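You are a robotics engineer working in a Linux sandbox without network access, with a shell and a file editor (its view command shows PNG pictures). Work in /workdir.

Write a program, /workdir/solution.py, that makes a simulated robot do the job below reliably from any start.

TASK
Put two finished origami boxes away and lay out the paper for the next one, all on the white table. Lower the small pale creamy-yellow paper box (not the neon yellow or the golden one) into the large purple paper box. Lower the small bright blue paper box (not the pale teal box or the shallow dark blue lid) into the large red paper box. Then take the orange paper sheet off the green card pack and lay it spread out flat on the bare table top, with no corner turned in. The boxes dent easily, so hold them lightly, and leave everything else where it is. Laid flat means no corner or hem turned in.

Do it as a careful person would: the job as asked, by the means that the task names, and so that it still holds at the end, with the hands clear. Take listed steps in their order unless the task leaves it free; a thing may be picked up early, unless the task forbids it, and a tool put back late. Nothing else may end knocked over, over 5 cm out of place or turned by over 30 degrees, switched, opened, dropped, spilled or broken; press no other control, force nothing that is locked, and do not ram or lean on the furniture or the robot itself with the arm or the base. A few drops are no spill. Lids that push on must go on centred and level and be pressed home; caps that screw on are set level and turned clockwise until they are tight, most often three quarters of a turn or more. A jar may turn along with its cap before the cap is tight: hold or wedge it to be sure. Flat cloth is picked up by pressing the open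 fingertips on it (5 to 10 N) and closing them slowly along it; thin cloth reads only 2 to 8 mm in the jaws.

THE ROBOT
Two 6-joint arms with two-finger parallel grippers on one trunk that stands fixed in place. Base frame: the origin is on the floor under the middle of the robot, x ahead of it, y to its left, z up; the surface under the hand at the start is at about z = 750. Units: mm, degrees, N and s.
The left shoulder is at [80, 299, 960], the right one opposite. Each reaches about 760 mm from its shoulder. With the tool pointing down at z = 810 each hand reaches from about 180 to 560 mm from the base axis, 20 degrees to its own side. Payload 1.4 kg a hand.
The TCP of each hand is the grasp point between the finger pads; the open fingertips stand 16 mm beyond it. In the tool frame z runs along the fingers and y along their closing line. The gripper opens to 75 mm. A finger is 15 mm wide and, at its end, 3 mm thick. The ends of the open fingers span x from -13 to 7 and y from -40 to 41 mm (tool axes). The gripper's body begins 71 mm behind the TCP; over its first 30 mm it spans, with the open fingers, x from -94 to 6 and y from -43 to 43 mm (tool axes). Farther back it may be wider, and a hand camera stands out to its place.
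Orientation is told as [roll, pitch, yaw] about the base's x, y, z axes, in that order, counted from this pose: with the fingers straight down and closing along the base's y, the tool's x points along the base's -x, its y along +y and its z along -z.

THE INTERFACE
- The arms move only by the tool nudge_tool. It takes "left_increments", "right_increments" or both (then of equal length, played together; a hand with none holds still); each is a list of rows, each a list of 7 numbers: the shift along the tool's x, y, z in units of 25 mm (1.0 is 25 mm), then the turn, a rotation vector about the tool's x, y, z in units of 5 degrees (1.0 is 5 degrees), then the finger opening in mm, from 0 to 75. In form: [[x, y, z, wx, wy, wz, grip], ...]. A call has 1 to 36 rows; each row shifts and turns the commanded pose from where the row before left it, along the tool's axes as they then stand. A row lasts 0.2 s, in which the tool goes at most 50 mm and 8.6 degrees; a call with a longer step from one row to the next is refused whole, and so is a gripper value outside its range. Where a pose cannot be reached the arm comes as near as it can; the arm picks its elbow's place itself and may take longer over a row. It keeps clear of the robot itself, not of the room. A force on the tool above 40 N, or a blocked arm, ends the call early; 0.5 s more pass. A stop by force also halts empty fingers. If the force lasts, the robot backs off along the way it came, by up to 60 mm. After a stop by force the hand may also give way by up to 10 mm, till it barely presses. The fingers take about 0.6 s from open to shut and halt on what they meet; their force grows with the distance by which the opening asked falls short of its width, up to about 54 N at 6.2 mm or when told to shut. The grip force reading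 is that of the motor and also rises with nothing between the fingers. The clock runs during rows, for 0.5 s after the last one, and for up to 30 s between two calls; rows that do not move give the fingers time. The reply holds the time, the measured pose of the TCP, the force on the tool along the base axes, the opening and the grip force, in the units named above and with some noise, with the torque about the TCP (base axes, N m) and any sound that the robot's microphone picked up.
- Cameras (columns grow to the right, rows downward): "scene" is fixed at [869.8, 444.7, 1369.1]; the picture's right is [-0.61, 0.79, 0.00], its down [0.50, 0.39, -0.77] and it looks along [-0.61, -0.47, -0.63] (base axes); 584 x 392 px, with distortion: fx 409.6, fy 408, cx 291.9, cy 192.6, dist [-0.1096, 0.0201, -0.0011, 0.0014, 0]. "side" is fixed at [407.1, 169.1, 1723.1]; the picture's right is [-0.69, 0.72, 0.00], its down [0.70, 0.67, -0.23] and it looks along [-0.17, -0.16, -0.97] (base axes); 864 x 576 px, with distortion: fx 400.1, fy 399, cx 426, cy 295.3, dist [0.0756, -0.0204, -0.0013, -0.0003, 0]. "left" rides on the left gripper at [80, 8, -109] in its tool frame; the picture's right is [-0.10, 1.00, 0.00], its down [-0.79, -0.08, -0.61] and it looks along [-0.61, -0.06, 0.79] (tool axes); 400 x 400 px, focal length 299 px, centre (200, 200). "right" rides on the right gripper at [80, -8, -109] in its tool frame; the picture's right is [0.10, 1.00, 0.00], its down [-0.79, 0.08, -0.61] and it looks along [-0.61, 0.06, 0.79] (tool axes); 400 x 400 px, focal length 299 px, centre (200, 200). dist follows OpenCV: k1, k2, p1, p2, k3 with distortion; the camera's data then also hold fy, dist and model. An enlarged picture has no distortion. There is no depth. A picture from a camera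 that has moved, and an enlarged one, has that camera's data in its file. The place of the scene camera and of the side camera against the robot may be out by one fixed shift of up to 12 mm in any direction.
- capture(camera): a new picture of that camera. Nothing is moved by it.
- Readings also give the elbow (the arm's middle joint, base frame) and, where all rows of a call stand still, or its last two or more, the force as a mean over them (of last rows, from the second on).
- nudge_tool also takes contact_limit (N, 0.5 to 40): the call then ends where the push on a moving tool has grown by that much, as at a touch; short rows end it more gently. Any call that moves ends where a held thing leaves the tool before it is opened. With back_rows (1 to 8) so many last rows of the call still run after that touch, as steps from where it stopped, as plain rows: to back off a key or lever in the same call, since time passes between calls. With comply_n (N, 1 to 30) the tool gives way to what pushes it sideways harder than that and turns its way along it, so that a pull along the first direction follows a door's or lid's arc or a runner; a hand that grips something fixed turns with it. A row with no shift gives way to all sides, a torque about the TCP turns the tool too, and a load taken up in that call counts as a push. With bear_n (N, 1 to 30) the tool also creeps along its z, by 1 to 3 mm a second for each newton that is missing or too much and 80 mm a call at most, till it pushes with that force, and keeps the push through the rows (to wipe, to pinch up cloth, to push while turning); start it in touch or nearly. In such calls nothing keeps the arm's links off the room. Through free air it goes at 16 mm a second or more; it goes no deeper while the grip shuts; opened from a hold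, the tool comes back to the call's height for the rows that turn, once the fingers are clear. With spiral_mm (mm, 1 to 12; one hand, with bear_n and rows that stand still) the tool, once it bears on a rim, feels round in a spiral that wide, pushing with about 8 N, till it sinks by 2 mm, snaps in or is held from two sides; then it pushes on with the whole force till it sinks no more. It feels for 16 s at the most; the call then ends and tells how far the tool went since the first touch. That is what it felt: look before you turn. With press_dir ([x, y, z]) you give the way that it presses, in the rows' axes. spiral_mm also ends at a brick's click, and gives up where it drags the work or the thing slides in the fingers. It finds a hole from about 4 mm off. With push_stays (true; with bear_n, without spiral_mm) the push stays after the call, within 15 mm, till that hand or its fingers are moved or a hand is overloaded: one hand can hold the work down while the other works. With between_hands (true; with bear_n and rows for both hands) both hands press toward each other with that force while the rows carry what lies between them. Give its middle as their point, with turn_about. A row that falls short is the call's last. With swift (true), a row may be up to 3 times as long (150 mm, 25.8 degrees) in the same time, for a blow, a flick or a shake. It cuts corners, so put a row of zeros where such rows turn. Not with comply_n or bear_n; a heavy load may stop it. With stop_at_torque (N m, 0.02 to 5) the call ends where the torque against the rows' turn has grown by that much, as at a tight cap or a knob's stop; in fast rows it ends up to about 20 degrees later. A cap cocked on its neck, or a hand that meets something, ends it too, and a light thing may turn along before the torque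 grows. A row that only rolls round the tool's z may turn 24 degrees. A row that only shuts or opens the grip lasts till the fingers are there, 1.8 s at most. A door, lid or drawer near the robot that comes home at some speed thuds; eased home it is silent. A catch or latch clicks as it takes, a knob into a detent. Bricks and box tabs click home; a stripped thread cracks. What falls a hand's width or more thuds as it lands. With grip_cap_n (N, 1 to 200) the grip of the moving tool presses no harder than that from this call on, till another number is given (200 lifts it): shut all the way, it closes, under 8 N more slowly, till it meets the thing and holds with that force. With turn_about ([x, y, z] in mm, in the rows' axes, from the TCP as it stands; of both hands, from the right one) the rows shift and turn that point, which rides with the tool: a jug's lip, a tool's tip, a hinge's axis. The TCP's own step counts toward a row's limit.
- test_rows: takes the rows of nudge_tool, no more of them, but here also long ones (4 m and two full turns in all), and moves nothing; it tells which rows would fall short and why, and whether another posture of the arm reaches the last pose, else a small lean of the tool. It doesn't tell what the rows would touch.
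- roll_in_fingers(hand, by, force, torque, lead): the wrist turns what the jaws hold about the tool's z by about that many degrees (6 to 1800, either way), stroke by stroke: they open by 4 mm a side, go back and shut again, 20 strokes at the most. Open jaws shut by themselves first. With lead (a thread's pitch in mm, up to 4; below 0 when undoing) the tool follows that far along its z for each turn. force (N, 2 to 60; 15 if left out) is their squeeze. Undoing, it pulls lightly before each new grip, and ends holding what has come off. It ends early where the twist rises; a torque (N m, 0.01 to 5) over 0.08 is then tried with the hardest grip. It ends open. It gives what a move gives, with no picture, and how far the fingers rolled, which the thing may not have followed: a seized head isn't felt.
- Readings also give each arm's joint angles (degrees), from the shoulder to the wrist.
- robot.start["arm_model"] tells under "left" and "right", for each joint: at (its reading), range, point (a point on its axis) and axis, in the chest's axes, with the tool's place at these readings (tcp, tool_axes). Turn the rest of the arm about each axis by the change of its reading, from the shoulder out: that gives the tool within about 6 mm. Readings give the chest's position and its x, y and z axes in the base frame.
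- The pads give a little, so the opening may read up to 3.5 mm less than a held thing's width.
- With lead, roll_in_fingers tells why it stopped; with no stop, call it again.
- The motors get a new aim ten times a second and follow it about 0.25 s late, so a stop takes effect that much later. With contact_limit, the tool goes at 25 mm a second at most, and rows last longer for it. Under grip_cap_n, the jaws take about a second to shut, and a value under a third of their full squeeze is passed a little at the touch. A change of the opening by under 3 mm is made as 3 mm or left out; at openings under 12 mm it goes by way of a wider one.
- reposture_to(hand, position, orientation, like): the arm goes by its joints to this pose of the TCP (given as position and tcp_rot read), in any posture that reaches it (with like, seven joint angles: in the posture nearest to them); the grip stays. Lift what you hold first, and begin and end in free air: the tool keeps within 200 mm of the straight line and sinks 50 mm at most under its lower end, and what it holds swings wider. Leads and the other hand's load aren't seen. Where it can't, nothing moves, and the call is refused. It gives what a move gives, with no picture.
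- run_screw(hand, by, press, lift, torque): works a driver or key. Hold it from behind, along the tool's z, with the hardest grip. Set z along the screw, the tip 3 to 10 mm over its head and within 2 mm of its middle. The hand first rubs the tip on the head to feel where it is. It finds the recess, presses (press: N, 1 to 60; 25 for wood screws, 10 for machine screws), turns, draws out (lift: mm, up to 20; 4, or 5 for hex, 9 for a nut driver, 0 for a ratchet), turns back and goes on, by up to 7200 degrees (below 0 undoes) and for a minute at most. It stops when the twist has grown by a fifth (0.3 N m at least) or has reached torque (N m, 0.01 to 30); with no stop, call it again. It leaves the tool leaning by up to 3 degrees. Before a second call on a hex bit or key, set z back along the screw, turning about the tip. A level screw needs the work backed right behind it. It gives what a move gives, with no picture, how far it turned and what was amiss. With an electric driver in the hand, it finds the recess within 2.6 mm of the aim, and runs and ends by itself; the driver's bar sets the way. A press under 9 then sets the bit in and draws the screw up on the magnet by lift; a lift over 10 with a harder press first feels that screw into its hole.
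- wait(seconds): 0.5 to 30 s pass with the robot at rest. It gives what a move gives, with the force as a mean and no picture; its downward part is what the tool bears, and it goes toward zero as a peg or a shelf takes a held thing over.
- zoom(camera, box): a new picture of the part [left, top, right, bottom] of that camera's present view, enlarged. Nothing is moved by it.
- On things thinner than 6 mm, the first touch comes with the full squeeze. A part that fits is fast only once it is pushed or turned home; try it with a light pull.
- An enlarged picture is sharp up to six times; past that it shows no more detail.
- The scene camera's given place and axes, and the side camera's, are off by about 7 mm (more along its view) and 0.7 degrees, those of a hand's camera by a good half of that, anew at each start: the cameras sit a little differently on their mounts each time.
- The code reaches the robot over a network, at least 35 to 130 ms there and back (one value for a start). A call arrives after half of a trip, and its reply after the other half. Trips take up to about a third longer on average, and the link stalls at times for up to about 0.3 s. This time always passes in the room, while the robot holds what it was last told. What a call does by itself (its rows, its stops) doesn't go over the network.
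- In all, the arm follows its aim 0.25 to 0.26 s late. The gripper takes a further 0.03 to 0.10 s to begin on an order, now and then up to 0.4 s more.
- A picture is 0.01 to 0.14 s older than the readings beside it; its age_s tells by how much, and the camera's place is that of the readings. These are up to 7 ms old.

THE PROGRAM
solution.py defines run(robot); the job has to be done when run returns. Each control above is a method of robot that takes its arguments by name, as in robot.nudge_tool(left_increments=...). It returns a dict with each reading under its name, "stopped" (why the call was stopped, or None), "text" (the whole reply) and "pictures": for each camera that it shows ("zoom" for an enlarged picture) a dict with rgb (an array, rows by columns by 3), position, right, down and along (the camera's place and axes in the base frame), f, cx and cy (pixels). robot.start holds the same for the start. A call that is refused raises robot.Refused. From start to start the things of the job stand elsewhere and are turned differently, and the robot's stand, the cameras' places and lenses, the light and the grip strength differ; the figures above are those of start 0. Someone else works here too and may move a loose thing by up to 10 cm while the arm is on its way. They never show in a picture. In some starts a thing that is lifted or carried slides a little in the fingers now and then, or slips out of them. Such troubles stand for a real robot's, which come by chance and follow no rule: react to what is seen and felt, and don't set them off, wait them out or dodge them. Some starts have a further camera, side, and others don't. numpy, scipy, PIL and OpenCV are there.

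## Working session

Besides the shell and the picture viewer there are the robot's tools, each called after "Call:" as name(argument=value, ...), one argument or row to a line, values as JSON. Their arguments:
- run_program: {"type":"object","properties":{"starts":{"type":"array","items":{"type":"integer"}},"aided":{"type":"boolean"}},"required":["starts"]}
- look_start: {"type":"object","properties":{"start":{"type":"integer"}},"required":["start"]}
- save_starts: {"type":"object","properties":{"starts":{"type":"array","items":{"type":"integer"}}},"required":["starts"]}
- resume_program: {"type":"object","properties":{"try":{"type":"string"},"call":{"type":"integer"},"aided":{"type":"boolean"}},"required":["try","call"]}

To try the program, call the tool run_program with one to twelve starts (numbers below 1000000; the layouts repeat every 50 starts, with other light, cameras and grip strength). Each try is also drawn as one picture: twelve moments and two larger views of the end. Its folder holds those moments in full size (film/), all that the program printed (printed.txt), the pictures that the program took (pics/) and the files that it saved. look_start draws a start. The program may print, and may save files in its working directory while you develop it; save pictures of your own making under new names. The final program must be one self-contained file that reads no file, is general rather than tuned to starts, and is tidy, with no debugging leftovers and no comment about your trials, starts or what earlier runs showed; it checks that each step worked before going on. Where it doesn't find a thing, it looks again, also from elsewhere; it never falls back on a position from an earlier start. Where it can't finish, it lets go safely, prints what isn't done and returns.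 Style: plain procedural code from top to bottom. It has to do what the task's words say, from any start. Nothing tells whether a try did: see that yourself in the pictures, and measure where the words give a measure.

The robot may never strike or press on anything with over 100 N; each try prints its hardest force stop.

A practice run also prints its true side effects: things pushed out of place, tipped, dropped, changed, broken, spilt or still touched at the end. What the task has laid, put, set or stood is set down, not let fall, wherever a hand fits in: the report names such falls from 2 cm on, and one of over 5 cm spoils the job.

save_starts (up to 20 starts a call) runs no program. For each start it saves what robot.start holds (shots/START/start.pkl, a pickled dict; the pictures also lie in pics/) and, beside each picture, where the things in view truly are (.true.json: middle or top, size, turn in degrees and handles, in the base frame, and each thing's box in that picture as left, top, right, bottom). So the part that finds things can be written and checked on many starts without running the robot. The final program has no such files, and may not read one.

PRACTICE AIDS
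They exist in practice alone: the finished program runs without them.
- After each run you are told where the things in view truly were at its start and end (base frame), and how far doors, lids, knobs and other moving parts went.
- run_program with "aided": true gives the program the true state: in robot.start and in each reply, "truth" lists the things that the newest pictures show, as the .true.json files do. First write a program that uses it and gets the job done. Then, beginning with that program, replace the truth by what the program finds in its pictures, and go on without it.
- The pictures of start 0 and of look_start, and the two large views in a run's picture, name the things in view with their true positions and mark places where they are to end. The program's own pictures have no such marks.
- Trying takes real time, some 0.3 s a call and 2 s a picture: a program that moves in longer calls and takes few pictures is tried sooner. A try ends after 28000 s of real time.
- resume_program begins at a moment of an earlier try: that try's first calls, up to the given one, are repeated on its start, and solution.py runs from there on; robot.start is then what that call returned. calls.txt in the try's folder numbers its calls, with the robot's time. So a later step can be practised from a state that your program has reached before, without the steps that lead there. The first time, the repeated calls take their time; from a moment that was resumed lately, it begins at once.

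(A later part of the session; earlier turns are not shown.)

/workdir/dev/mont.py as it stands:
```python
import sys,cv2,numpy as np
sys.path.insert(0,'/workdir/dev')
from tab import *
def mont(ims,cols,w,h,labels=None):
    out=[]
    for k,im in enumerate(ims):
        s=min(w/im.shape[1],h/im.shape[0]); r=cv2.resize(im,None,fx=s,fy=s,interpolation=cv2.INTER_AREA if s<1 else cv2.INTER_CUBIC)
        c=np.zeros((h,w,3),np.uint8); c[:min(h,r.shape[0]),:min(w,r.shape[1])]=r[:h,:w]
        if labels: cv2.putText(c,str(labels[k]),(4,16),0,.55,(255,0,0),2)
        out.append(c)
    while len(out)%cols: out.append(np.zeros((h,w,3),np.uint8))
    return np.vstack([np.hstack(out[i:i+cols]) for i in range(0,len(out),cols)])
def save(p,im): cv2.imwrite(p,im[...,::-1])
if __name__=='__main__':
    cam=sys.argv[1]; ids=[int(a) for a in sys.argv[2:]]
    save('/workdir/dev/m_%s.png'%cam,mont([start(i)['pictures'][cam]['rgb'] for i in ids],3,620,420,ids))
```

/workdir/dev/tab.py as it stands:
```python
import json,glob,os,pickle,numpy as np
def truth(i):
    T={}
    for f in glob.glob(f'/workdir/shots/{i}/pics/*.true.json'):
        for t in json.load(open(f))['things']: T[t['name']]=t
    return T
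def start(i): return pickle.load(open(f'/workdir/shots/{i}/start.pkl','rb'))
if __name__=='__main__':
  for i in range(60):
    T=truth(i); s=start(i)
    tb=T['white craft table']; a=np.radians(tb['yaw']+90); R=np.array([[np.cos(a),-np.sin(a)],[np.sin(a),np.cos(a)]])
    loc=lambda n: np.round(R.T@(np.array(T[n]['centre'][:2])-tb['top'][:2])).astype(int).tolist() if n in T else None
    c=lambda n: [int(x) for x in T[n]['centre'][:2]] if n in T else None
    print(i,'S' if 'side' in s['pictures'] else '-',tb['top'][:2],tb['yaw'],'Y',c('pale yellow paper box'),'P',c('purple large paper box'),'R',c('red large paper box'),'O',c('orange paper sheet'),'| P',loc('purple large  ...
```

View /workdir/dev/m_scene.png

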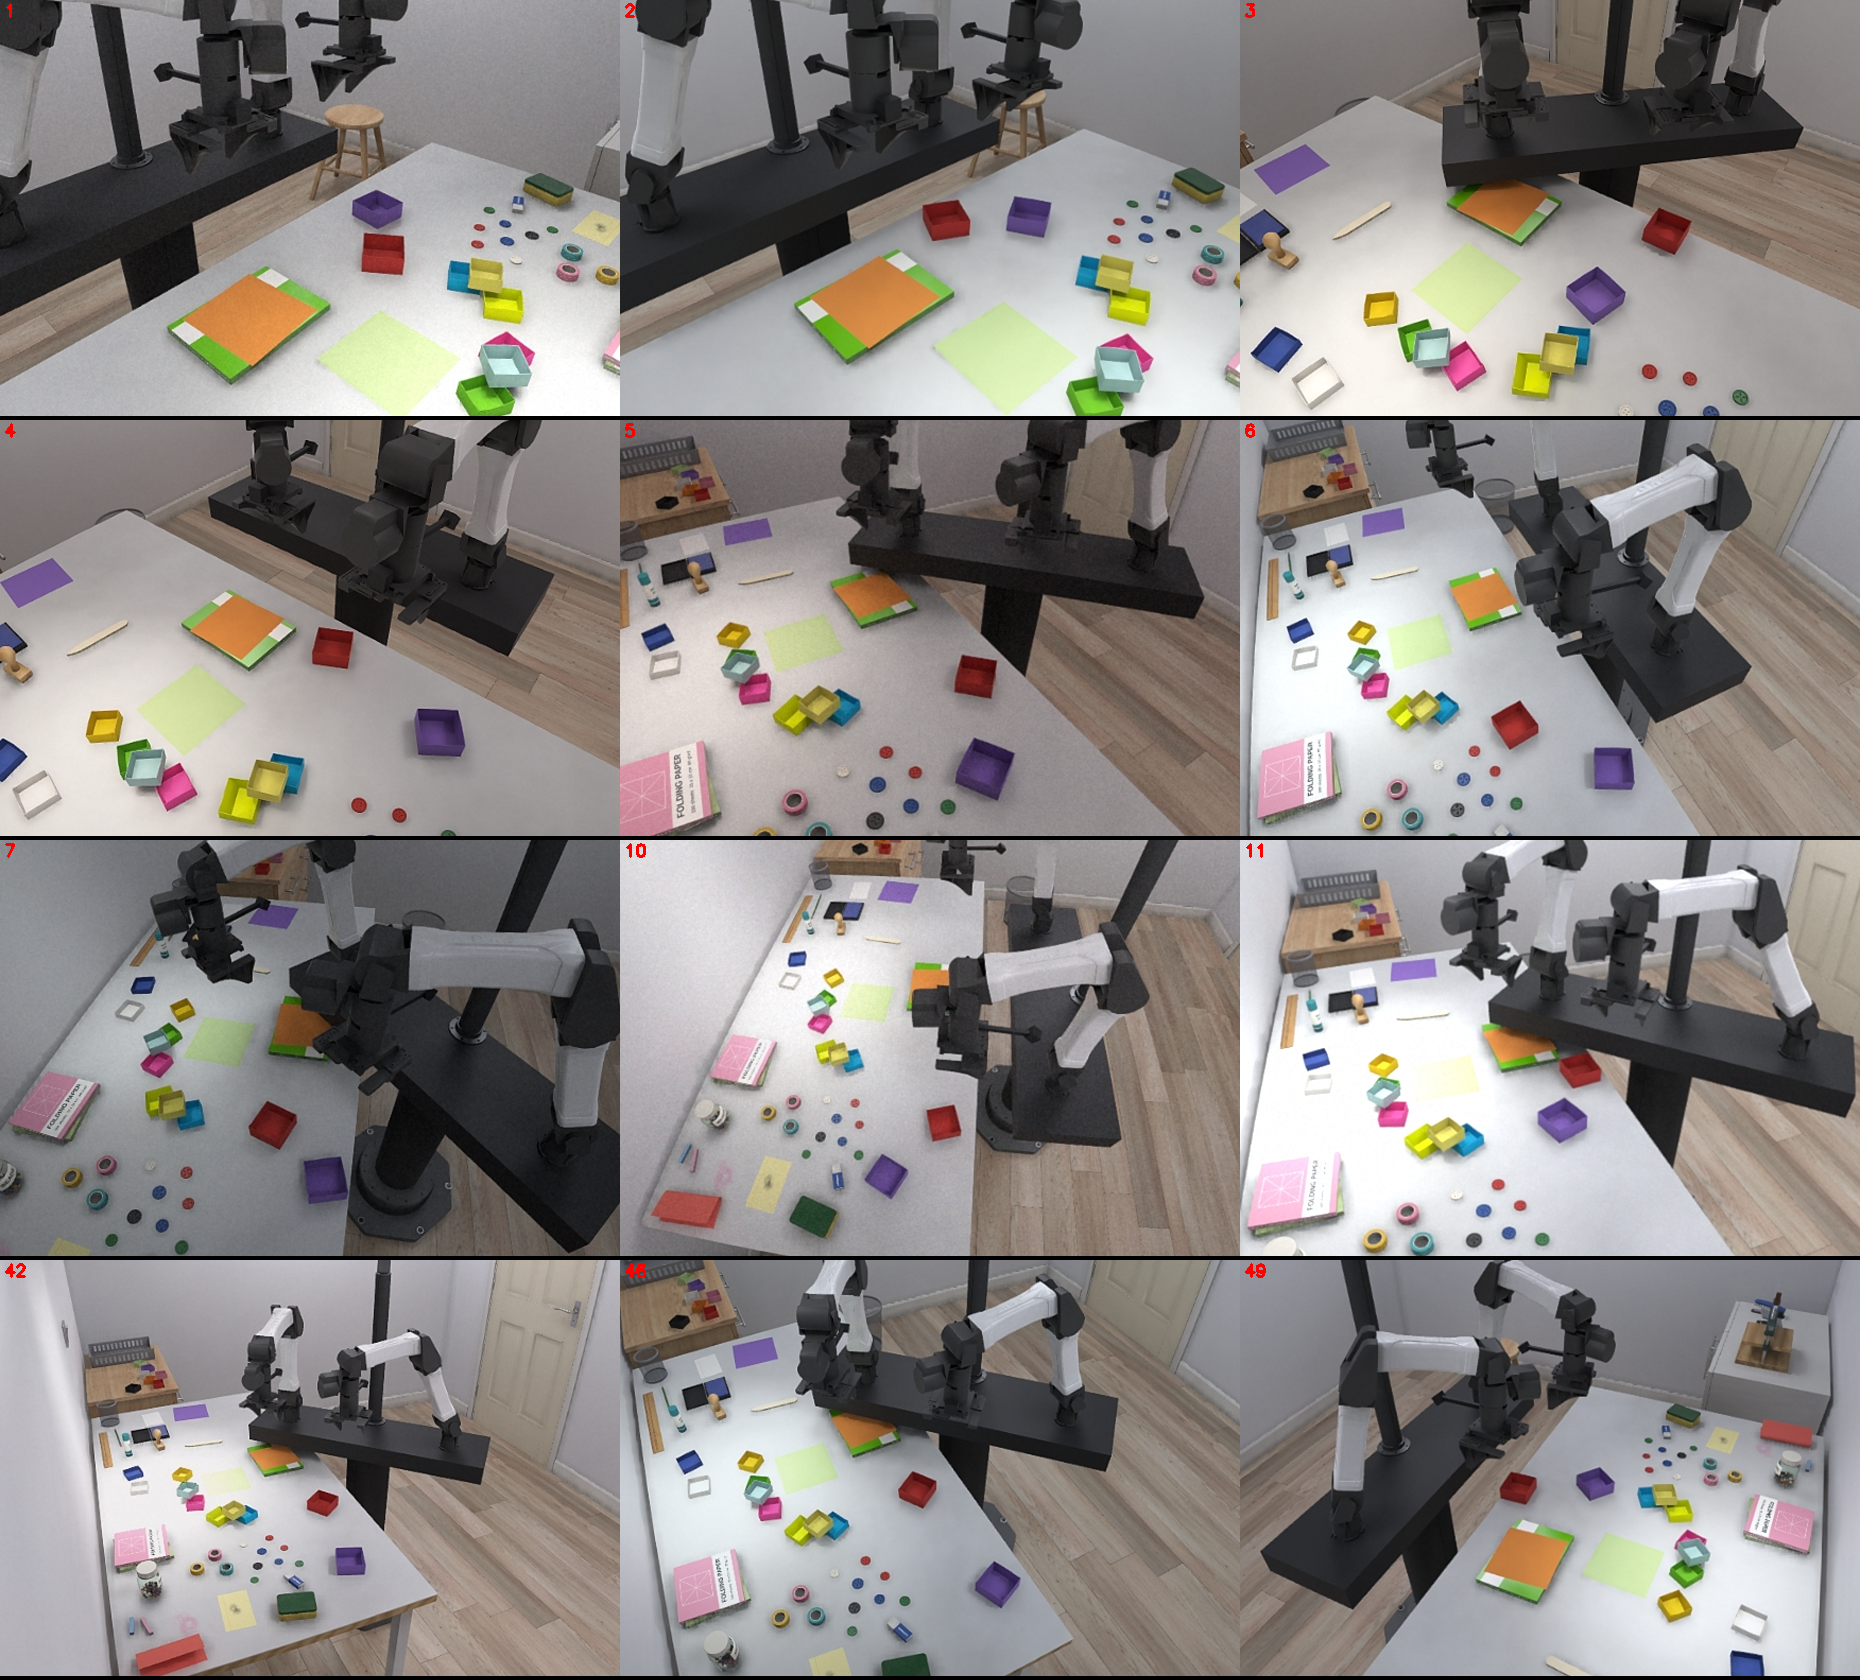

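View /workdir/dev/m_side.png

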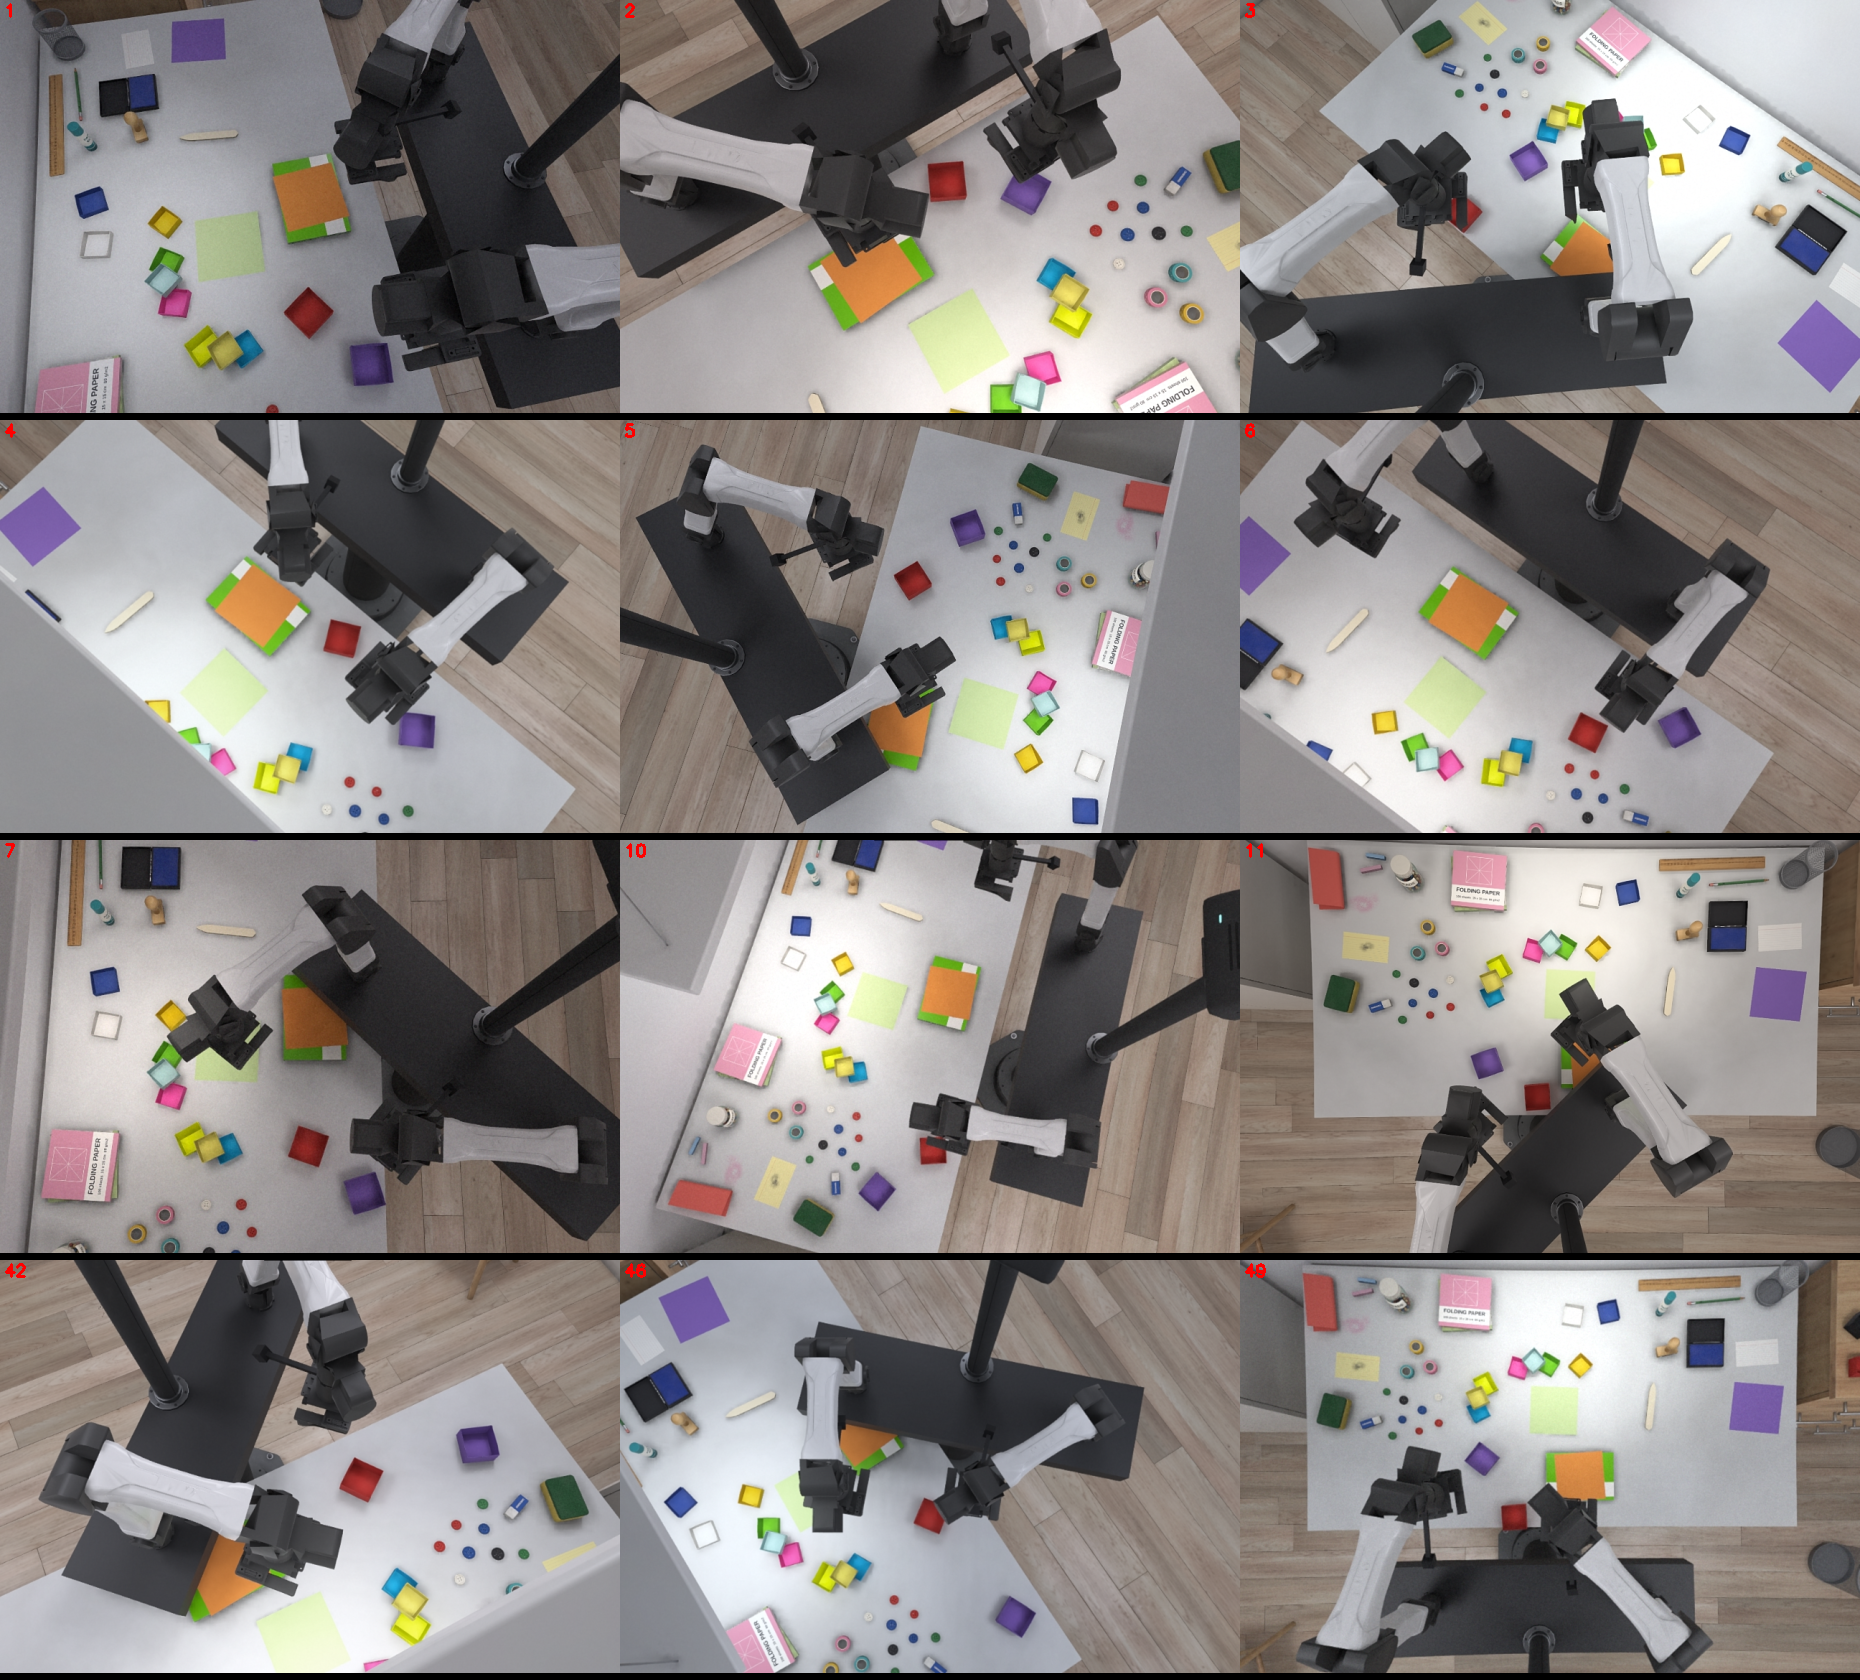

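Call:
look_start(
  start=11,
)

```text
time_s: 0.0
left_position: [271.3, -35.0, 979.1]
left_tcp_rot: [0.0, -0.5, -0.1]
left_force: [-0.6, 0.1, 0.3]
left_moment: [-0.01, 0.02, 0.0]
left_grip_width: 75.0
left_grip_force: 0.1
left_joint angles: [52.9, 35.0, 0.0, 58.7, 85.9, 90.4, 52.7]
left_elbow: [164.0, 163.0, 1175.8]
right_position: [236.3, -353.2, 976.3]
right_tcp_rot: [0.5, 0.6, 0.5]
right_force: [1.2, -0.2, -0.6]
right_moment: [0.0, -0.04, 0.02]
right_grip_width: 75.0
right_grip_force: 0.1
right_joint angles: [-13.8, -9.3, 0.0, 114.1, 76.0, 89.7, -14.2]
right_elbow: [38.0, -294.9, 1221.0]
chest position: [-0.1, -0.0, 960.1]
chest axes: [[1.0, 0.0002, 0.0], [-0.0002, 1.0, 0.0], [0.0, 0.0, 1.0]]
pictures: runs/004_start11/pics/000_scene.png, runs/004_start11/pics/000_right.png, runs/004_start11/pics/000_left.png, runs/004_start11/pics/000_side.png
```

```bash
cd /workdir; cat > solution.py <<'E'
import numpy as np, pickle
from scipy.spatial.transform import Rotation as Rot
def run(robot):
    print(dir(robot))
    log=[]
    def N(**k):
        r=robot.nudge_tool(**k); log.append(r); print(k.keys(), list(r.keys()), list(r['pictures'])); print(r['text']); return r
    print([t['name'] for t in robot.start['truth']] if isinstance(robot.start['truth'],list) else robot.start['truth'])
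    N(left_increments=[[0,0,0,0,0,0,75]]*2)
    N(left_increments=[[-1,0,1,0,0,0,75]]*4)
    N(left_increments=[[0,0,0,0,0,0,75]]*2)
    N(left_increments=[[0,0,0,0,0,0,75]]*2)
    N(left_increments=[[-1,0,0.2,0,0,0,75]]*5)
    r=robot.capture(camera='left'); print(r['text'], list(r.keys())); log.append(r)
    r=robot.zoom(camera='left',box=[100,100,300,300]); print(r['text'],{k:(v if k!='rgb' else v.shape) for k,v in r['pictures']['zoom'].items()}); log.append(r)
    r=robot.zoom(camera='side',box=[340,420,440,520]); print(r['text'],{k:(v if k!='rgb' else v.shape) for k,v in r['pictures']['zoom'].items()}); log.append(r)
    r=robot.zoom(camera='scene',box=[200,280,340,390]); print(r['text'],{k:(v if k!='rgb' else v.shape) for k,v in r['pictures']['zoom'].items()}); log.append(r)
    r=robot.test_rows(left_increments=[[-8,0,0,0,0,0,75],[-8,0,0,0,0,0,75]]); print(r)
    N(left_increments=[[0,0,0,0,0,0,0]]*2)
    r=robot.wait(seconds=1); print(r['text'])
    r=robot.zoom(camera='left',box=[0,0,400,400]); log.append(r)
    pickle.dump(log,open('log.pkl','wb'))
E
```

```text
(no output)
```

Call:
run_program(
  starts=[0],
  aided=true,
)

```text
start 0: the program ran to its end; ended at 9 s after 13 calls; force stops 0; side effects: none; picture: runs/005_start0/film.png
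truly, at the start (base frame, mm): pale yellow paper box middle [602.0, 231.0, 788.0], turned -65.0 degrees; purple large paper box middle [280.0, 197.0, 768.0], turned 167.0 degrees; blue paper box middle [566.0, 233.0, 763.0], turned -64.0 degrees; red large paper box middle [437.0, 150.0, 768.0], turned -47.0 degrees; orange paper sheet middle [360.0, -80.0, 763.0], its own corners [[280.0, -10.0, 763.0], [290.0, -160.0, 763.0], [440.0, -150.0, 763.0], [430.0, 0.0, 763.0]], 100% lying open; white craft table top [490.0, 0.0, 750.0], turned -90.0 degrees; sealed card pack middle [360.0, -80.0, 756.0], turned -90.0 degrees; coat button middle [530.0, 360.0, 752.0], turned -61.0 degrees; coat button middle [505.0, 420.0, 752.0], turned -24.0 degrees; pale green paper sheet middle [570.0, 0.0, 751.0], its own corners [[498.0, 78.0, 752.0], [492.0, -72.0, 754.0], [641.0, -78.0, 750.0], [648.0, 72.0, 750.0]], 100% lying open; coat button middle [490.0, 500.0, 752.0], turned -19.0 degrees; coat button middle [570.0, 410.0, 752.0], turned -77.0 degrees; coat button middle [540.0, 470.0, 752.0], turned -40.0 degrees; coat button middle [610.0, 360.0, 752.0], turned -3.0 degrees; coat button middle [600.0, 465.0, 752.0], turned -56.0 degrees; eraser middle [530.0, 560.0, 756.0], turned -70.0 degrees
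truly, at the end (base frame, mm): pale yellow paper box middle [602.0, 231.0, 788.0], turned -65.0 degrees; purple large paper box middle [280.0, 197.0, 768.0], turned 167.0 degrees; blue paper box middle [566.0, 233.0, 763.0], turned -64.0 degrees; red large paper box middle [437.0, 150.0, 768.0], turned -47.0 degrees; orange paper sheet middle [360.0, -80.0, 763.0], its own corners [[280.0, -10.0, 763.0], [290.0, -160.0, 763.0], [440.0, -150.0, 763.0], [430.0, 0.0, 763.0]], 100% lying open; white craft table top [490.0, 0.0, 750.0], turned -90.0 degrees; coat button middle [530.0, 360.0, 752.0], turned -61.0 degrees; coat button middle [610.0, 360.0, 752.0], turned -3.0 degrees; coat button middle [505.0, 420.0, 752.0], turned -24.0 degrees; coat button middle [570.0, 410.0, 752.0], turned -77.0 degrees; neon yellow paper box middle [645.0, 212.0, 763.0], turned -62.0 degrees; coat button middle [540.0, 470.0, 752.0], turned -40.0 degrees; sealed card pack middle [360.0, -80.0, 756.0], turned -90.0 degrees; coat button middle [600.0, 465.0, 752.0], turned -56.0 degrees; paper tape roll middle [700.0, 380.0, 757.0], turned -70.0 degrees; coat button middle [490.0, 500.0, 752.0], turned -19.0 degrees
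.0, 'tilt': 0, 'foot_top_z': [750.0, 754.0]}, {'name': 'coat button', 'centre': [600.0, 465.0, 752.0], 'size': [28.0, 28.0, 4.0], 'yaw': -56.0, 'tilt': 0, 'foot_top_z': [750.0, 754.0]}, {'name': 'paper tape roll', 'centre': [700.0, 380.0, 757.0], 'size': [38.0, 36.0, 15.0], 'yaw': -70.0, 'tilt': 0, 'foot_top_z': [750.0, 765.0]}, {'name': 'coat button', 'centre': [490.0, 500.0, 752.0], 'size': [25.0, 25.0, 4.0], 'yaw': -19.0, 'tilt': 0, 'foot_top_z': [750.0, 754.0]}], 'pictures': {}}
dict_keys(['left_increments']) ['stopped', 'text', 'time_s', 'left_position', 'left_tcp_rot', 'left_force', 'left_mean force', 'left_moment', 'left_grip_width', 'left_grip_force', 'left_joint angles', 'left_elbow', 'right_position', 'right_tcp_rot', 'right_force', 'right_mean force', 'right_moment', 'right_grip_width', 'right_grip_force', 'right_joint angles', 'right_elbow', "left joints allow a turn about the tool's z of", 'chest position', 'chest axes', 'truth', 'pictures'] []
time_s: 7.4
left_position: [510.8, 287.9, 909.9]
left_tcp_rot: [0.0, -0.7, 0.1]
left_force: [0.6, 0.4, -0.2]
left_mean force: [-0.91, -0.31, 0.33]
left_moment: [-0.03, 0.0, 0.04]
left_grip_width: 0.0
left_grip_force: 40.1
left_joint angles: [1.4, 58.7, 0.0, 32.8, 87.8, 90.0, 1.5]
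left_elbow: [305.0, 294.0, 1097.0]
right_position: [271.6, -28.4, 977.7]
right_tcp_rot: [0.1, -0.3, 0.3]
right_force: [-1.1, 0.6, 0.2]
right_mean force: [-0.16, -0.12, -0.2]
right_moment: [0.02, 0.01, -0.01]
right_grip_width: 75.0
right_grip_force: 0.1
right_joint angles: [46.8, 22.3, 0.0, 78.3, 79.2, 90.1, 46.5]
right_elbow: [141.9, -212.1, 1204.1]
left joints allow a turn about the tool's z of: [120.0, -120.0]
chest position: [0.1, 0.1, 960.1]
chest axes: [[1.0, 0.0, 0.0], [0.0, 1.0, 0.0], [0.0, 0.0, 1.0]]
time_s: 8.9
left_position: [510.8, 288.0, 909.9]
left_tcp_rot: [0.0, -0.7, 0.1]
left_force: [-0.7, -0.4, 0.3]
left_mean force: [-0.22, -0.37, 0.32]
left_moment: [0.01, 0.01, 0.03]
left_grip_width: 0.0
left_grip_force: 40.1
left_joint angles: [1.4, 58.7, 0.0, 32.8, 87.8, 90.0, 1.5]
left_elbow: [305.0, 294.0, 1097.0]
right_position: [271.6, -28.4, 977.7]
right_tcp_rot: [0.1, -0.3, 0.3]
right_force: [0.2, 0.0, -0.4]
right_mean force: [-0.15, 0.06, -0.02]
right_moment: [-0.01, -0.02, 0.01]
right_grip_width: 75.0
right_grip_force: 0.0
right_joint angles: [46.8, 22.3, 0.0, 78.3, 79.2, 90.1, 46.5]
right_elbow: [141.9, -212.1, 1204.1]
chest position: [0.1, 0.1, 960.1]
chest axes: [[1.0, 0.0, 0.0], [0.0, 1.0, 0.0], [0.0, 0.0, 1.0]]
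```

```bash
cd /workdir; ls -R runs/005_start0; cat runs/005_start0/calls.txt; grep -v -E '^(right_|chest)' runs/005_start0/printed.txt | cut -c1-900
```

```text
runs/005_start0:
calls.txt
film
film.png
log.pkl
pics
printed.txt
solution.py

runs/005_start0/film:
00_0s.png
01_0s.png
02_0s.png
03_6s.png
04_6s.png
05_6s.png
06_6s.png
07_6s.png
08_6s.png
09_9s.png
10_9s.png
11_9s.png

runs/005_start0/pics:
000_left.json
000_left.png
000_right.json
000_right.png
000_scene.json
000_scene.png
000_side.json
000_side.png
007_left.json
007_left.png
008_zoom.json
008_zoom.png
009_zoom.json
009_zoom.png
010_zoom.json
010_zoom.png
014_zoom.json
014_zoom.png
1 1.0 s nudge_tool
2 2.3 s nudge_tool
3 3.3 s nudge_tool
4 4.2 s nudge_tool
5 5.8 s nudge_tool
6 5.8 s capture
7 5.9 s zoom
8 5.9 s zoom
9 6.0 s zoom
10 6.0 s test_rows
11 7.4 s nudge_tool
12 8.9 s wait
13 9.0 s zoom
['Refused', '__class__', '__delattr__', '__dict__', '__dir__', '__doc__', '__eq__', '__firstlineno__', '__format__', '__ge__', '__getattr__', '__getattribute__', '__getstate__', '__gt__', '__hash__', '__init__', '__init_subclass__', '__le__', '__lt__', '__module__', '__ne__', '__new__', '__reduce__', '__reduce_ex__', '__repr__', '__setattr__', '__sizeof__', '__static_attributes__', '__str__', '__subclasshook__', '__weakref__', '_answer', '_n', 'start']
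['pale yellow paper box', 'purple large paper box', 'blue paper box', 'red large paper box', 'orange paper sheet', 'white craft table', 'sealed card pack', 'coat button', 'coat button', 'pale green paper sheet', 'coat button', 'coat button', 'coat button', 'coat button', 'coat button', 'eraser']
dict_keys(['left_increments']) ['stopped', 'text', 'time_s', 'left_position', 'left_tcp_rot', 'left_force', 'left_mean force', 'left_moment', 'left_grip_width', 'left_grip_force', 'left_joint angles', 'left_elbow', 'right_position', 'right_tcp_rot', 'right_force', 'right_mean force', 'right_moment', 'right_grip_width', 'right_grip_force', 'right_joint angles', 'right_elbow', "left joints allow a turn about the tool's z of", 'chest position', 'chest axes', 'truth', 'pictures'] []
time_s: 1.0
left_position: [301.2, 290.5, 1030.7]
left_tcp_rot: [0.0, -0.1, 0.0]
left_force: [0.8, -0.1, -0.8]
left_mean force: [-0.03, 0.13, 0.24]
left_moment: [0.01, -0.02, 0.0]
left_grip_width: 75.0
left_grip_force: 0.0
left_joint angles: [1.9, 3.8, 0.0, 89.1, 87.1, 90.0, 1.9]
left_elbow: [97.0, 299.3, 1223.1]
left joints allow a turn about the tool's z of: [120.0, -120.0]
dict_keys(['left_increments']) ['stopped', 'text', 'time_s', 'left_position', 'left_tcp_rot', 'left_force', 'left_moment', 'left_grip_width', 'left_grip_force', 'left_joint angles', 'left_elbow', 'right_position', 'right_tcp_rot', 'right_force', 'right_moment', 'right_grip_width', 'right_grip_force', 'right_joint angles', 'right_elbow', "left joints allow a turn about the tool's z of", 'chest position', 'chest axes', 'truth', 'pictures'] []
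time_s: 2.3
left_position: [397.7, 287.9, 930.5]
left_tcp_rot: [0.0, 0.0, 0.2]
left_force: [-7.8, 0.5, -2.1]
left_moment: [-0.03, 0.02, 0.05]
left_grip_width: 75.0
left_grip_force: 0.1
left_joint angles: [1.8, 24.9, 0.0, 85.4, 69.7, 90.0, 2.0]
left_elbow: [190.9, 295.9, 1199.1]
left joints allow a turn about the tool's z of: [120.0, -120.0]
dict_keys(['left_increments']) ['stopped', 'text', 'time_s', 'left_position', 'left_tcp_rot', 'left_force', 'left_mean force', 'left_moment', 'left_grip_width', 'left_grip_force', 'left_joint angles', 'left_elbow', 'right_position', 'right_tcp_rot', 'right_force', 'right_mean force', 'right_moment', 'right_grip_width', 'right_grip_force', 'right_joint angles', 'right_elbow', "left joints allow a turn about the tool's z of", 'chest position', 'chest axes', 'truth', 'pictures'] []
time_s: 3.3
left_position: [397.8, 288.0, 930.5]
left_tcp_rot: [0.0, 0.0, 0.2]
left_force: [-3.9, -0.6, -0.8]
left_mean force: [-4.85, -0.14, -0.91]
left_moment: [0.02, 0.04, 0.04]
left_grip_width: 75.0
left_grip_force: 0.0
left_joint angles: [1.8, 24.9, 0.0, 85.4, 69.7, 90.0, 2.0]
left_elbow: [190.9, 295.9, 1199.1]
left joints allow a turn about the tool's z of: [120.0, -120.0]
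dict_keys(['left_increments']) ['stopped', 'text', 'time_s', 'left_position', 'left_tcp_rot', 'left_force', 'left_mean force', 'left_moment', 'left_grip_width', 'left_grip_force', 'left_joint angles', 'left_elbow', 'right_position', 'right_tcp_rot', 'right_force', 'right_mean force', 'right_moment', 'right_grip_width', 'right_grip_force', 'right_joint angles', 'right_elbow', "left joints allow a turn about the tool's z of", 'chest position', 'chest axes', 'truth', 'pictures'] []
time_s: 4.2
left_position: [397.8, 288.0, 930.6]
left_tcp_rot: [0.0, -0.1, 0.2]
left_force: [-5.2, -0.9, -1.7]
left_mean force: [-4.73, -0.13, -1.17]
left_moment: [0.02, -0.01, 0.06]
left_grip_width: 75.0
left_grip_force: 0.1
left_joint angles: [1.8, 24.9, 0.0, 85.3, 69.7, 90.0, 2.0]
left_elbow: [190.9, 295.9, 1199.1]
left joints allow a turn about the tool's z of: [120.0, -120.0]
dict_keys(['left_increments']) ['stopped', 'text', 'time_s', 'left_position', 'left_tcp_rot', 'left_force', 'left_moment', 'left_grip_width', 'left_grip_force', 'left_joint angles', 'left_elbow', 'left hand out of reach, approached as far as the arm can', 'right_position', 'right_tcp_rot', 'right_force', 'right_moment', 'right_grip_width', 'right_grip_force', 'right_joint angles', 'right_elbow', "left joints allow a turn about the tool's z of", 'chest position', 'chest axes', 'truth', 'pictures'] []
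time_s: 5.8
left_position: [511.0, 287.4, 911.5]
left_tcp_rot: [0.0, -0.9, 0.1]
left_force: [-11.9, 0.0, -3.0]
left_moment: [0.03, -0.06, 0.07]
left_grip_width: 75.0
left_grip_force: 0.1
left_joint angles: [1.4, 58.7, 0.0, 32.5, 88.0, 90.0, 1.5]
left_elbow: [305.0, 294.0, 1097.0]
left hand out of reach, approached as far as the arm can: row 5 (row 5: joint 4 at its end (1 is at the shoulder); short by 18.0 mm and 0.0 degrees)
left joints allow a turn about the tool's z of: [120.0, -120.0]
taken ['stopped', 'text', 'taken', 'truth', 'pictures']
2.00 times; it has an f, cx and cy of its own {'position': array([ 429.6,  294.3, 1018.9]), 'right': array([9.650e-02, 9.953e-01, 8.000e-04]), 'down': array([ 0.778 , -0.076 ,  0.6238]), 'along': array([ 0.6209, -0.0596, -0.7816]), 'f': 598.7, 'cx': 200.0, 'cy': 200.0, 'age_s': 0.027, 'rgb': (400, 400, 3)}
5.93 times; it has an f, cx and cy of its own {'position': array([ 407.1,  169.1, 1723.1]), 'right': array([-0.6934,  0.7206,  0.    ]), 'down': array([ 0.7013,  0.6748, -0.23  ]), 'along': array([-0.1657, -0.1595, -0.9732]), 'f': 2371.4, 'cx': 643.0, 'cy': -734.6, 'age_s': 0.119, 'rgb': (576, 864, 3)}
3.35 times; it has an f, cx and cy of its own {'position': array([ 869.8,  444.7, 1369.1]), 'right': array([-0.6113,  0.7914,  0.    ]), 'down': array([ 0.5017,  0.3875, -0.7734]), 'along': array([-0.6121, -0.4728, -0.6339]), 'f': 1371.9, 'cx': 368.8, 'cy': -295.8, 'age_s': 0.07, 'rgb': (391, 584, 3)}
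{'stopped': None, 'text': 'left hand would fall short: row 1, 2 (row 1: joint 4 at its end (1 is at the shoulder); short by 198.0 mm and 0.0 degrees; no clear posture reaches the last pose from here)', 'left hand would fall short': 'row 1, 2 (row 1: joint 4 at its end (1 is at the shoulder); short by 198.0 mm and 0.0 degrees; no clear posture reaches the last pose from here)', 'truth': [{'name': 'pale yellow paper box', 'centre': [602.0, 231.0, 788.0], 'size': [53.0, 55.0, 26.0], 'yaw': -65.0, 'tilt': 0, 'foot_top_z': [775.0, 801.0]}, {'name': 'purple large paper box', 'centre': [280.0, 197.0, 768.0], 'size': [74.0, 75.0, 36.0], 'yaw': 167.0, 'tilt': 0, 'foot_top_z': [750.0, 786.0]}, {'name': 'blue paper box', 'centre': [566.0, 233.0, 763.0], 'size': [56.0, 55.0, 26.0], 'yaw': -64.0, 'tilt': 0, 'foot_top_z': [750.0, 775.0]}, {'name': 'red large paper box', 'centre': [437.0, 150.0, 768.0]
dict_keys(['left_increments']) ['stopped', 'text', 'time_s', 'left_position', 'left_tcp_rot', 'left_force', 'left_mean force', 'left_moment', 'left_grip_width', 'left_grip_force', 'left_joint angles', 'left_elbow', 'right_position', 'right_tcp_rot', 'right_force', 'right_mean force', 'right_moment', 'right_grip_width', 'right_grip_force', 'right_joint angles', 'right_elbow', "left joints allow a turn about the tool's z of", 'chest position', 'chest axes', 'truth', 'pictures'] []
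time_s: 7.4
left_position: [510.8, 287.9, 909.9]
left_tcp_rot: [0.0, -0.7, 0.1]
left_force: [0.6, 0.4, -0.2]
left_mean force: [-0.91, -0.31, 0.33]
left_moment: [-0.03, 0.0, 0.04]
left_grip_width: 0.0
left_grip_force: 40.1
left_joint angles: [1.4, 58.7, 0.0, 32.8, 87.8, 90.0, 1.5]
left_elbow: [305.0, 294.0, 1097.0]
left joints allow a turn about the tool's z of: [120.0, -120.0]
time_s: 8.9
left_position: [510.8, 288.0, 909.9]
left_tcp_rot: [0.0, -0.7, 0.1]
left_force: [-0.7, -0.4, 0.3]
left_mean force: [-0.22, -0.37, 0.32]
left_moment: [0.01, 0.01, 0.03]
left_grip_width: 0.0
left_grip_force: 40.1
left_joint angles: [1.4, 58.7, 0.0, 32.8, 87.8, 90.0, 1.5]
left_elbow: [305.0, 294.0, 1097.0]
```

View /workdir/runs/005_start0/film.png

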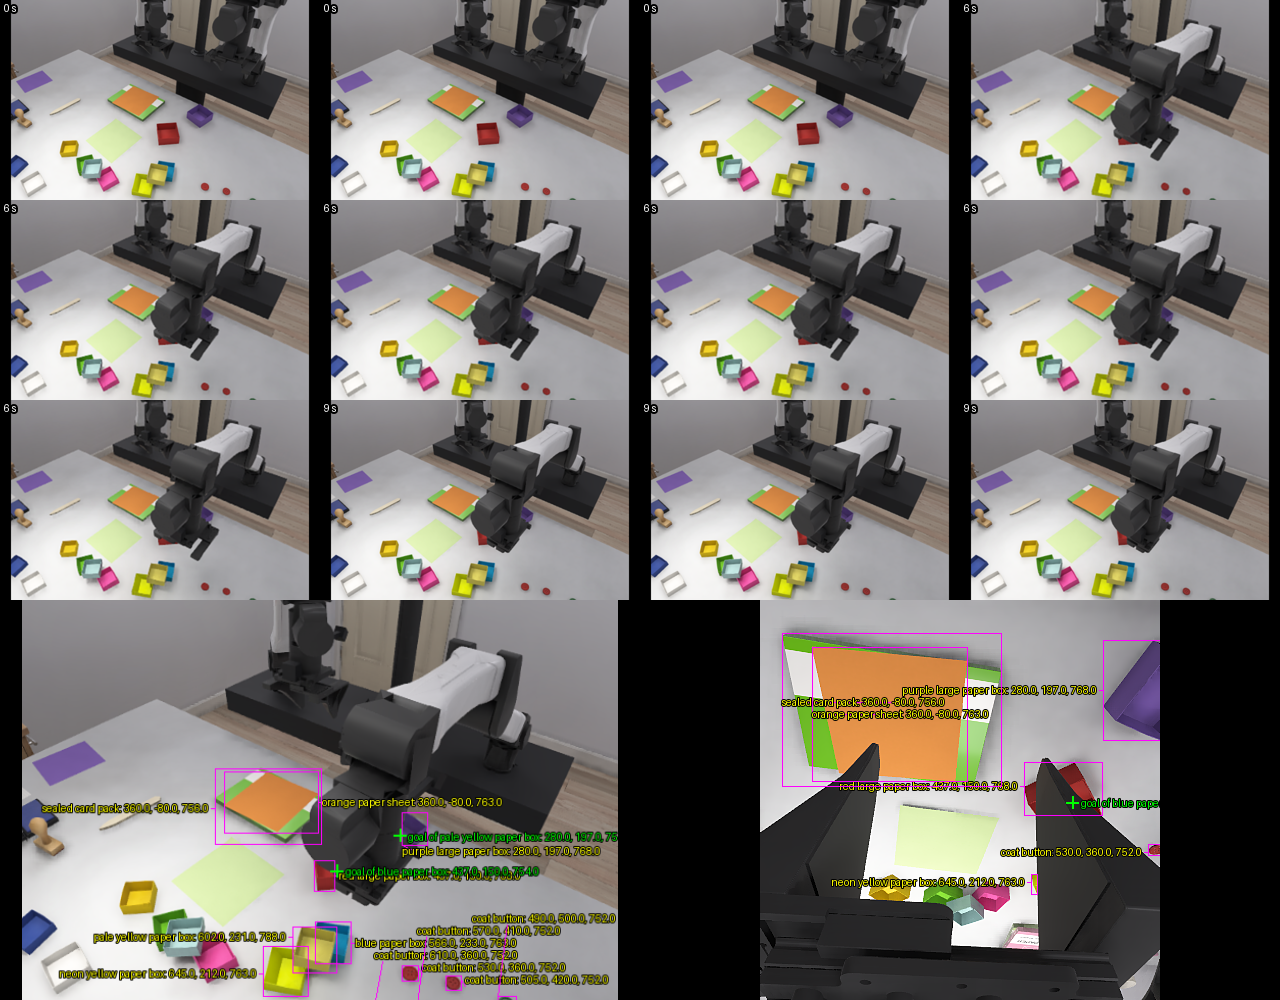

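View /workdir/runs/004_start11/pics/000_side.png

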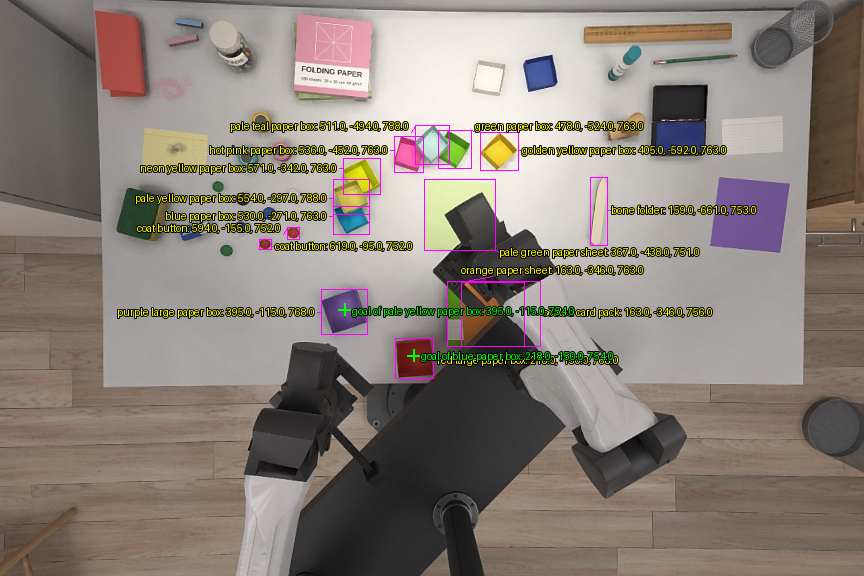

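```bash
cd /workdir; cat > dev/cat.py <<'E'
import sys,cv2
sys.path.insert(0,'/workdir/dev')
from mont import *
cols,w,h=map(int,sys.argv[1:4]); fs=sys.argv[4:]
save('/workdir/dev/c.png',mont([cv2.imread(f)[...,::-1] for f in fs],cols,w,h,[f.split('/')[-1][:-4] for f in fs]))
E
P=runs/005_start0/pics; python3 dev/cat.py 3 640 640 $P/007_left.png $P/008_zoom.png $P/014_zoom.png $P/009_zoom.png $P/010_zoom.png
```

```text
(no output)
```

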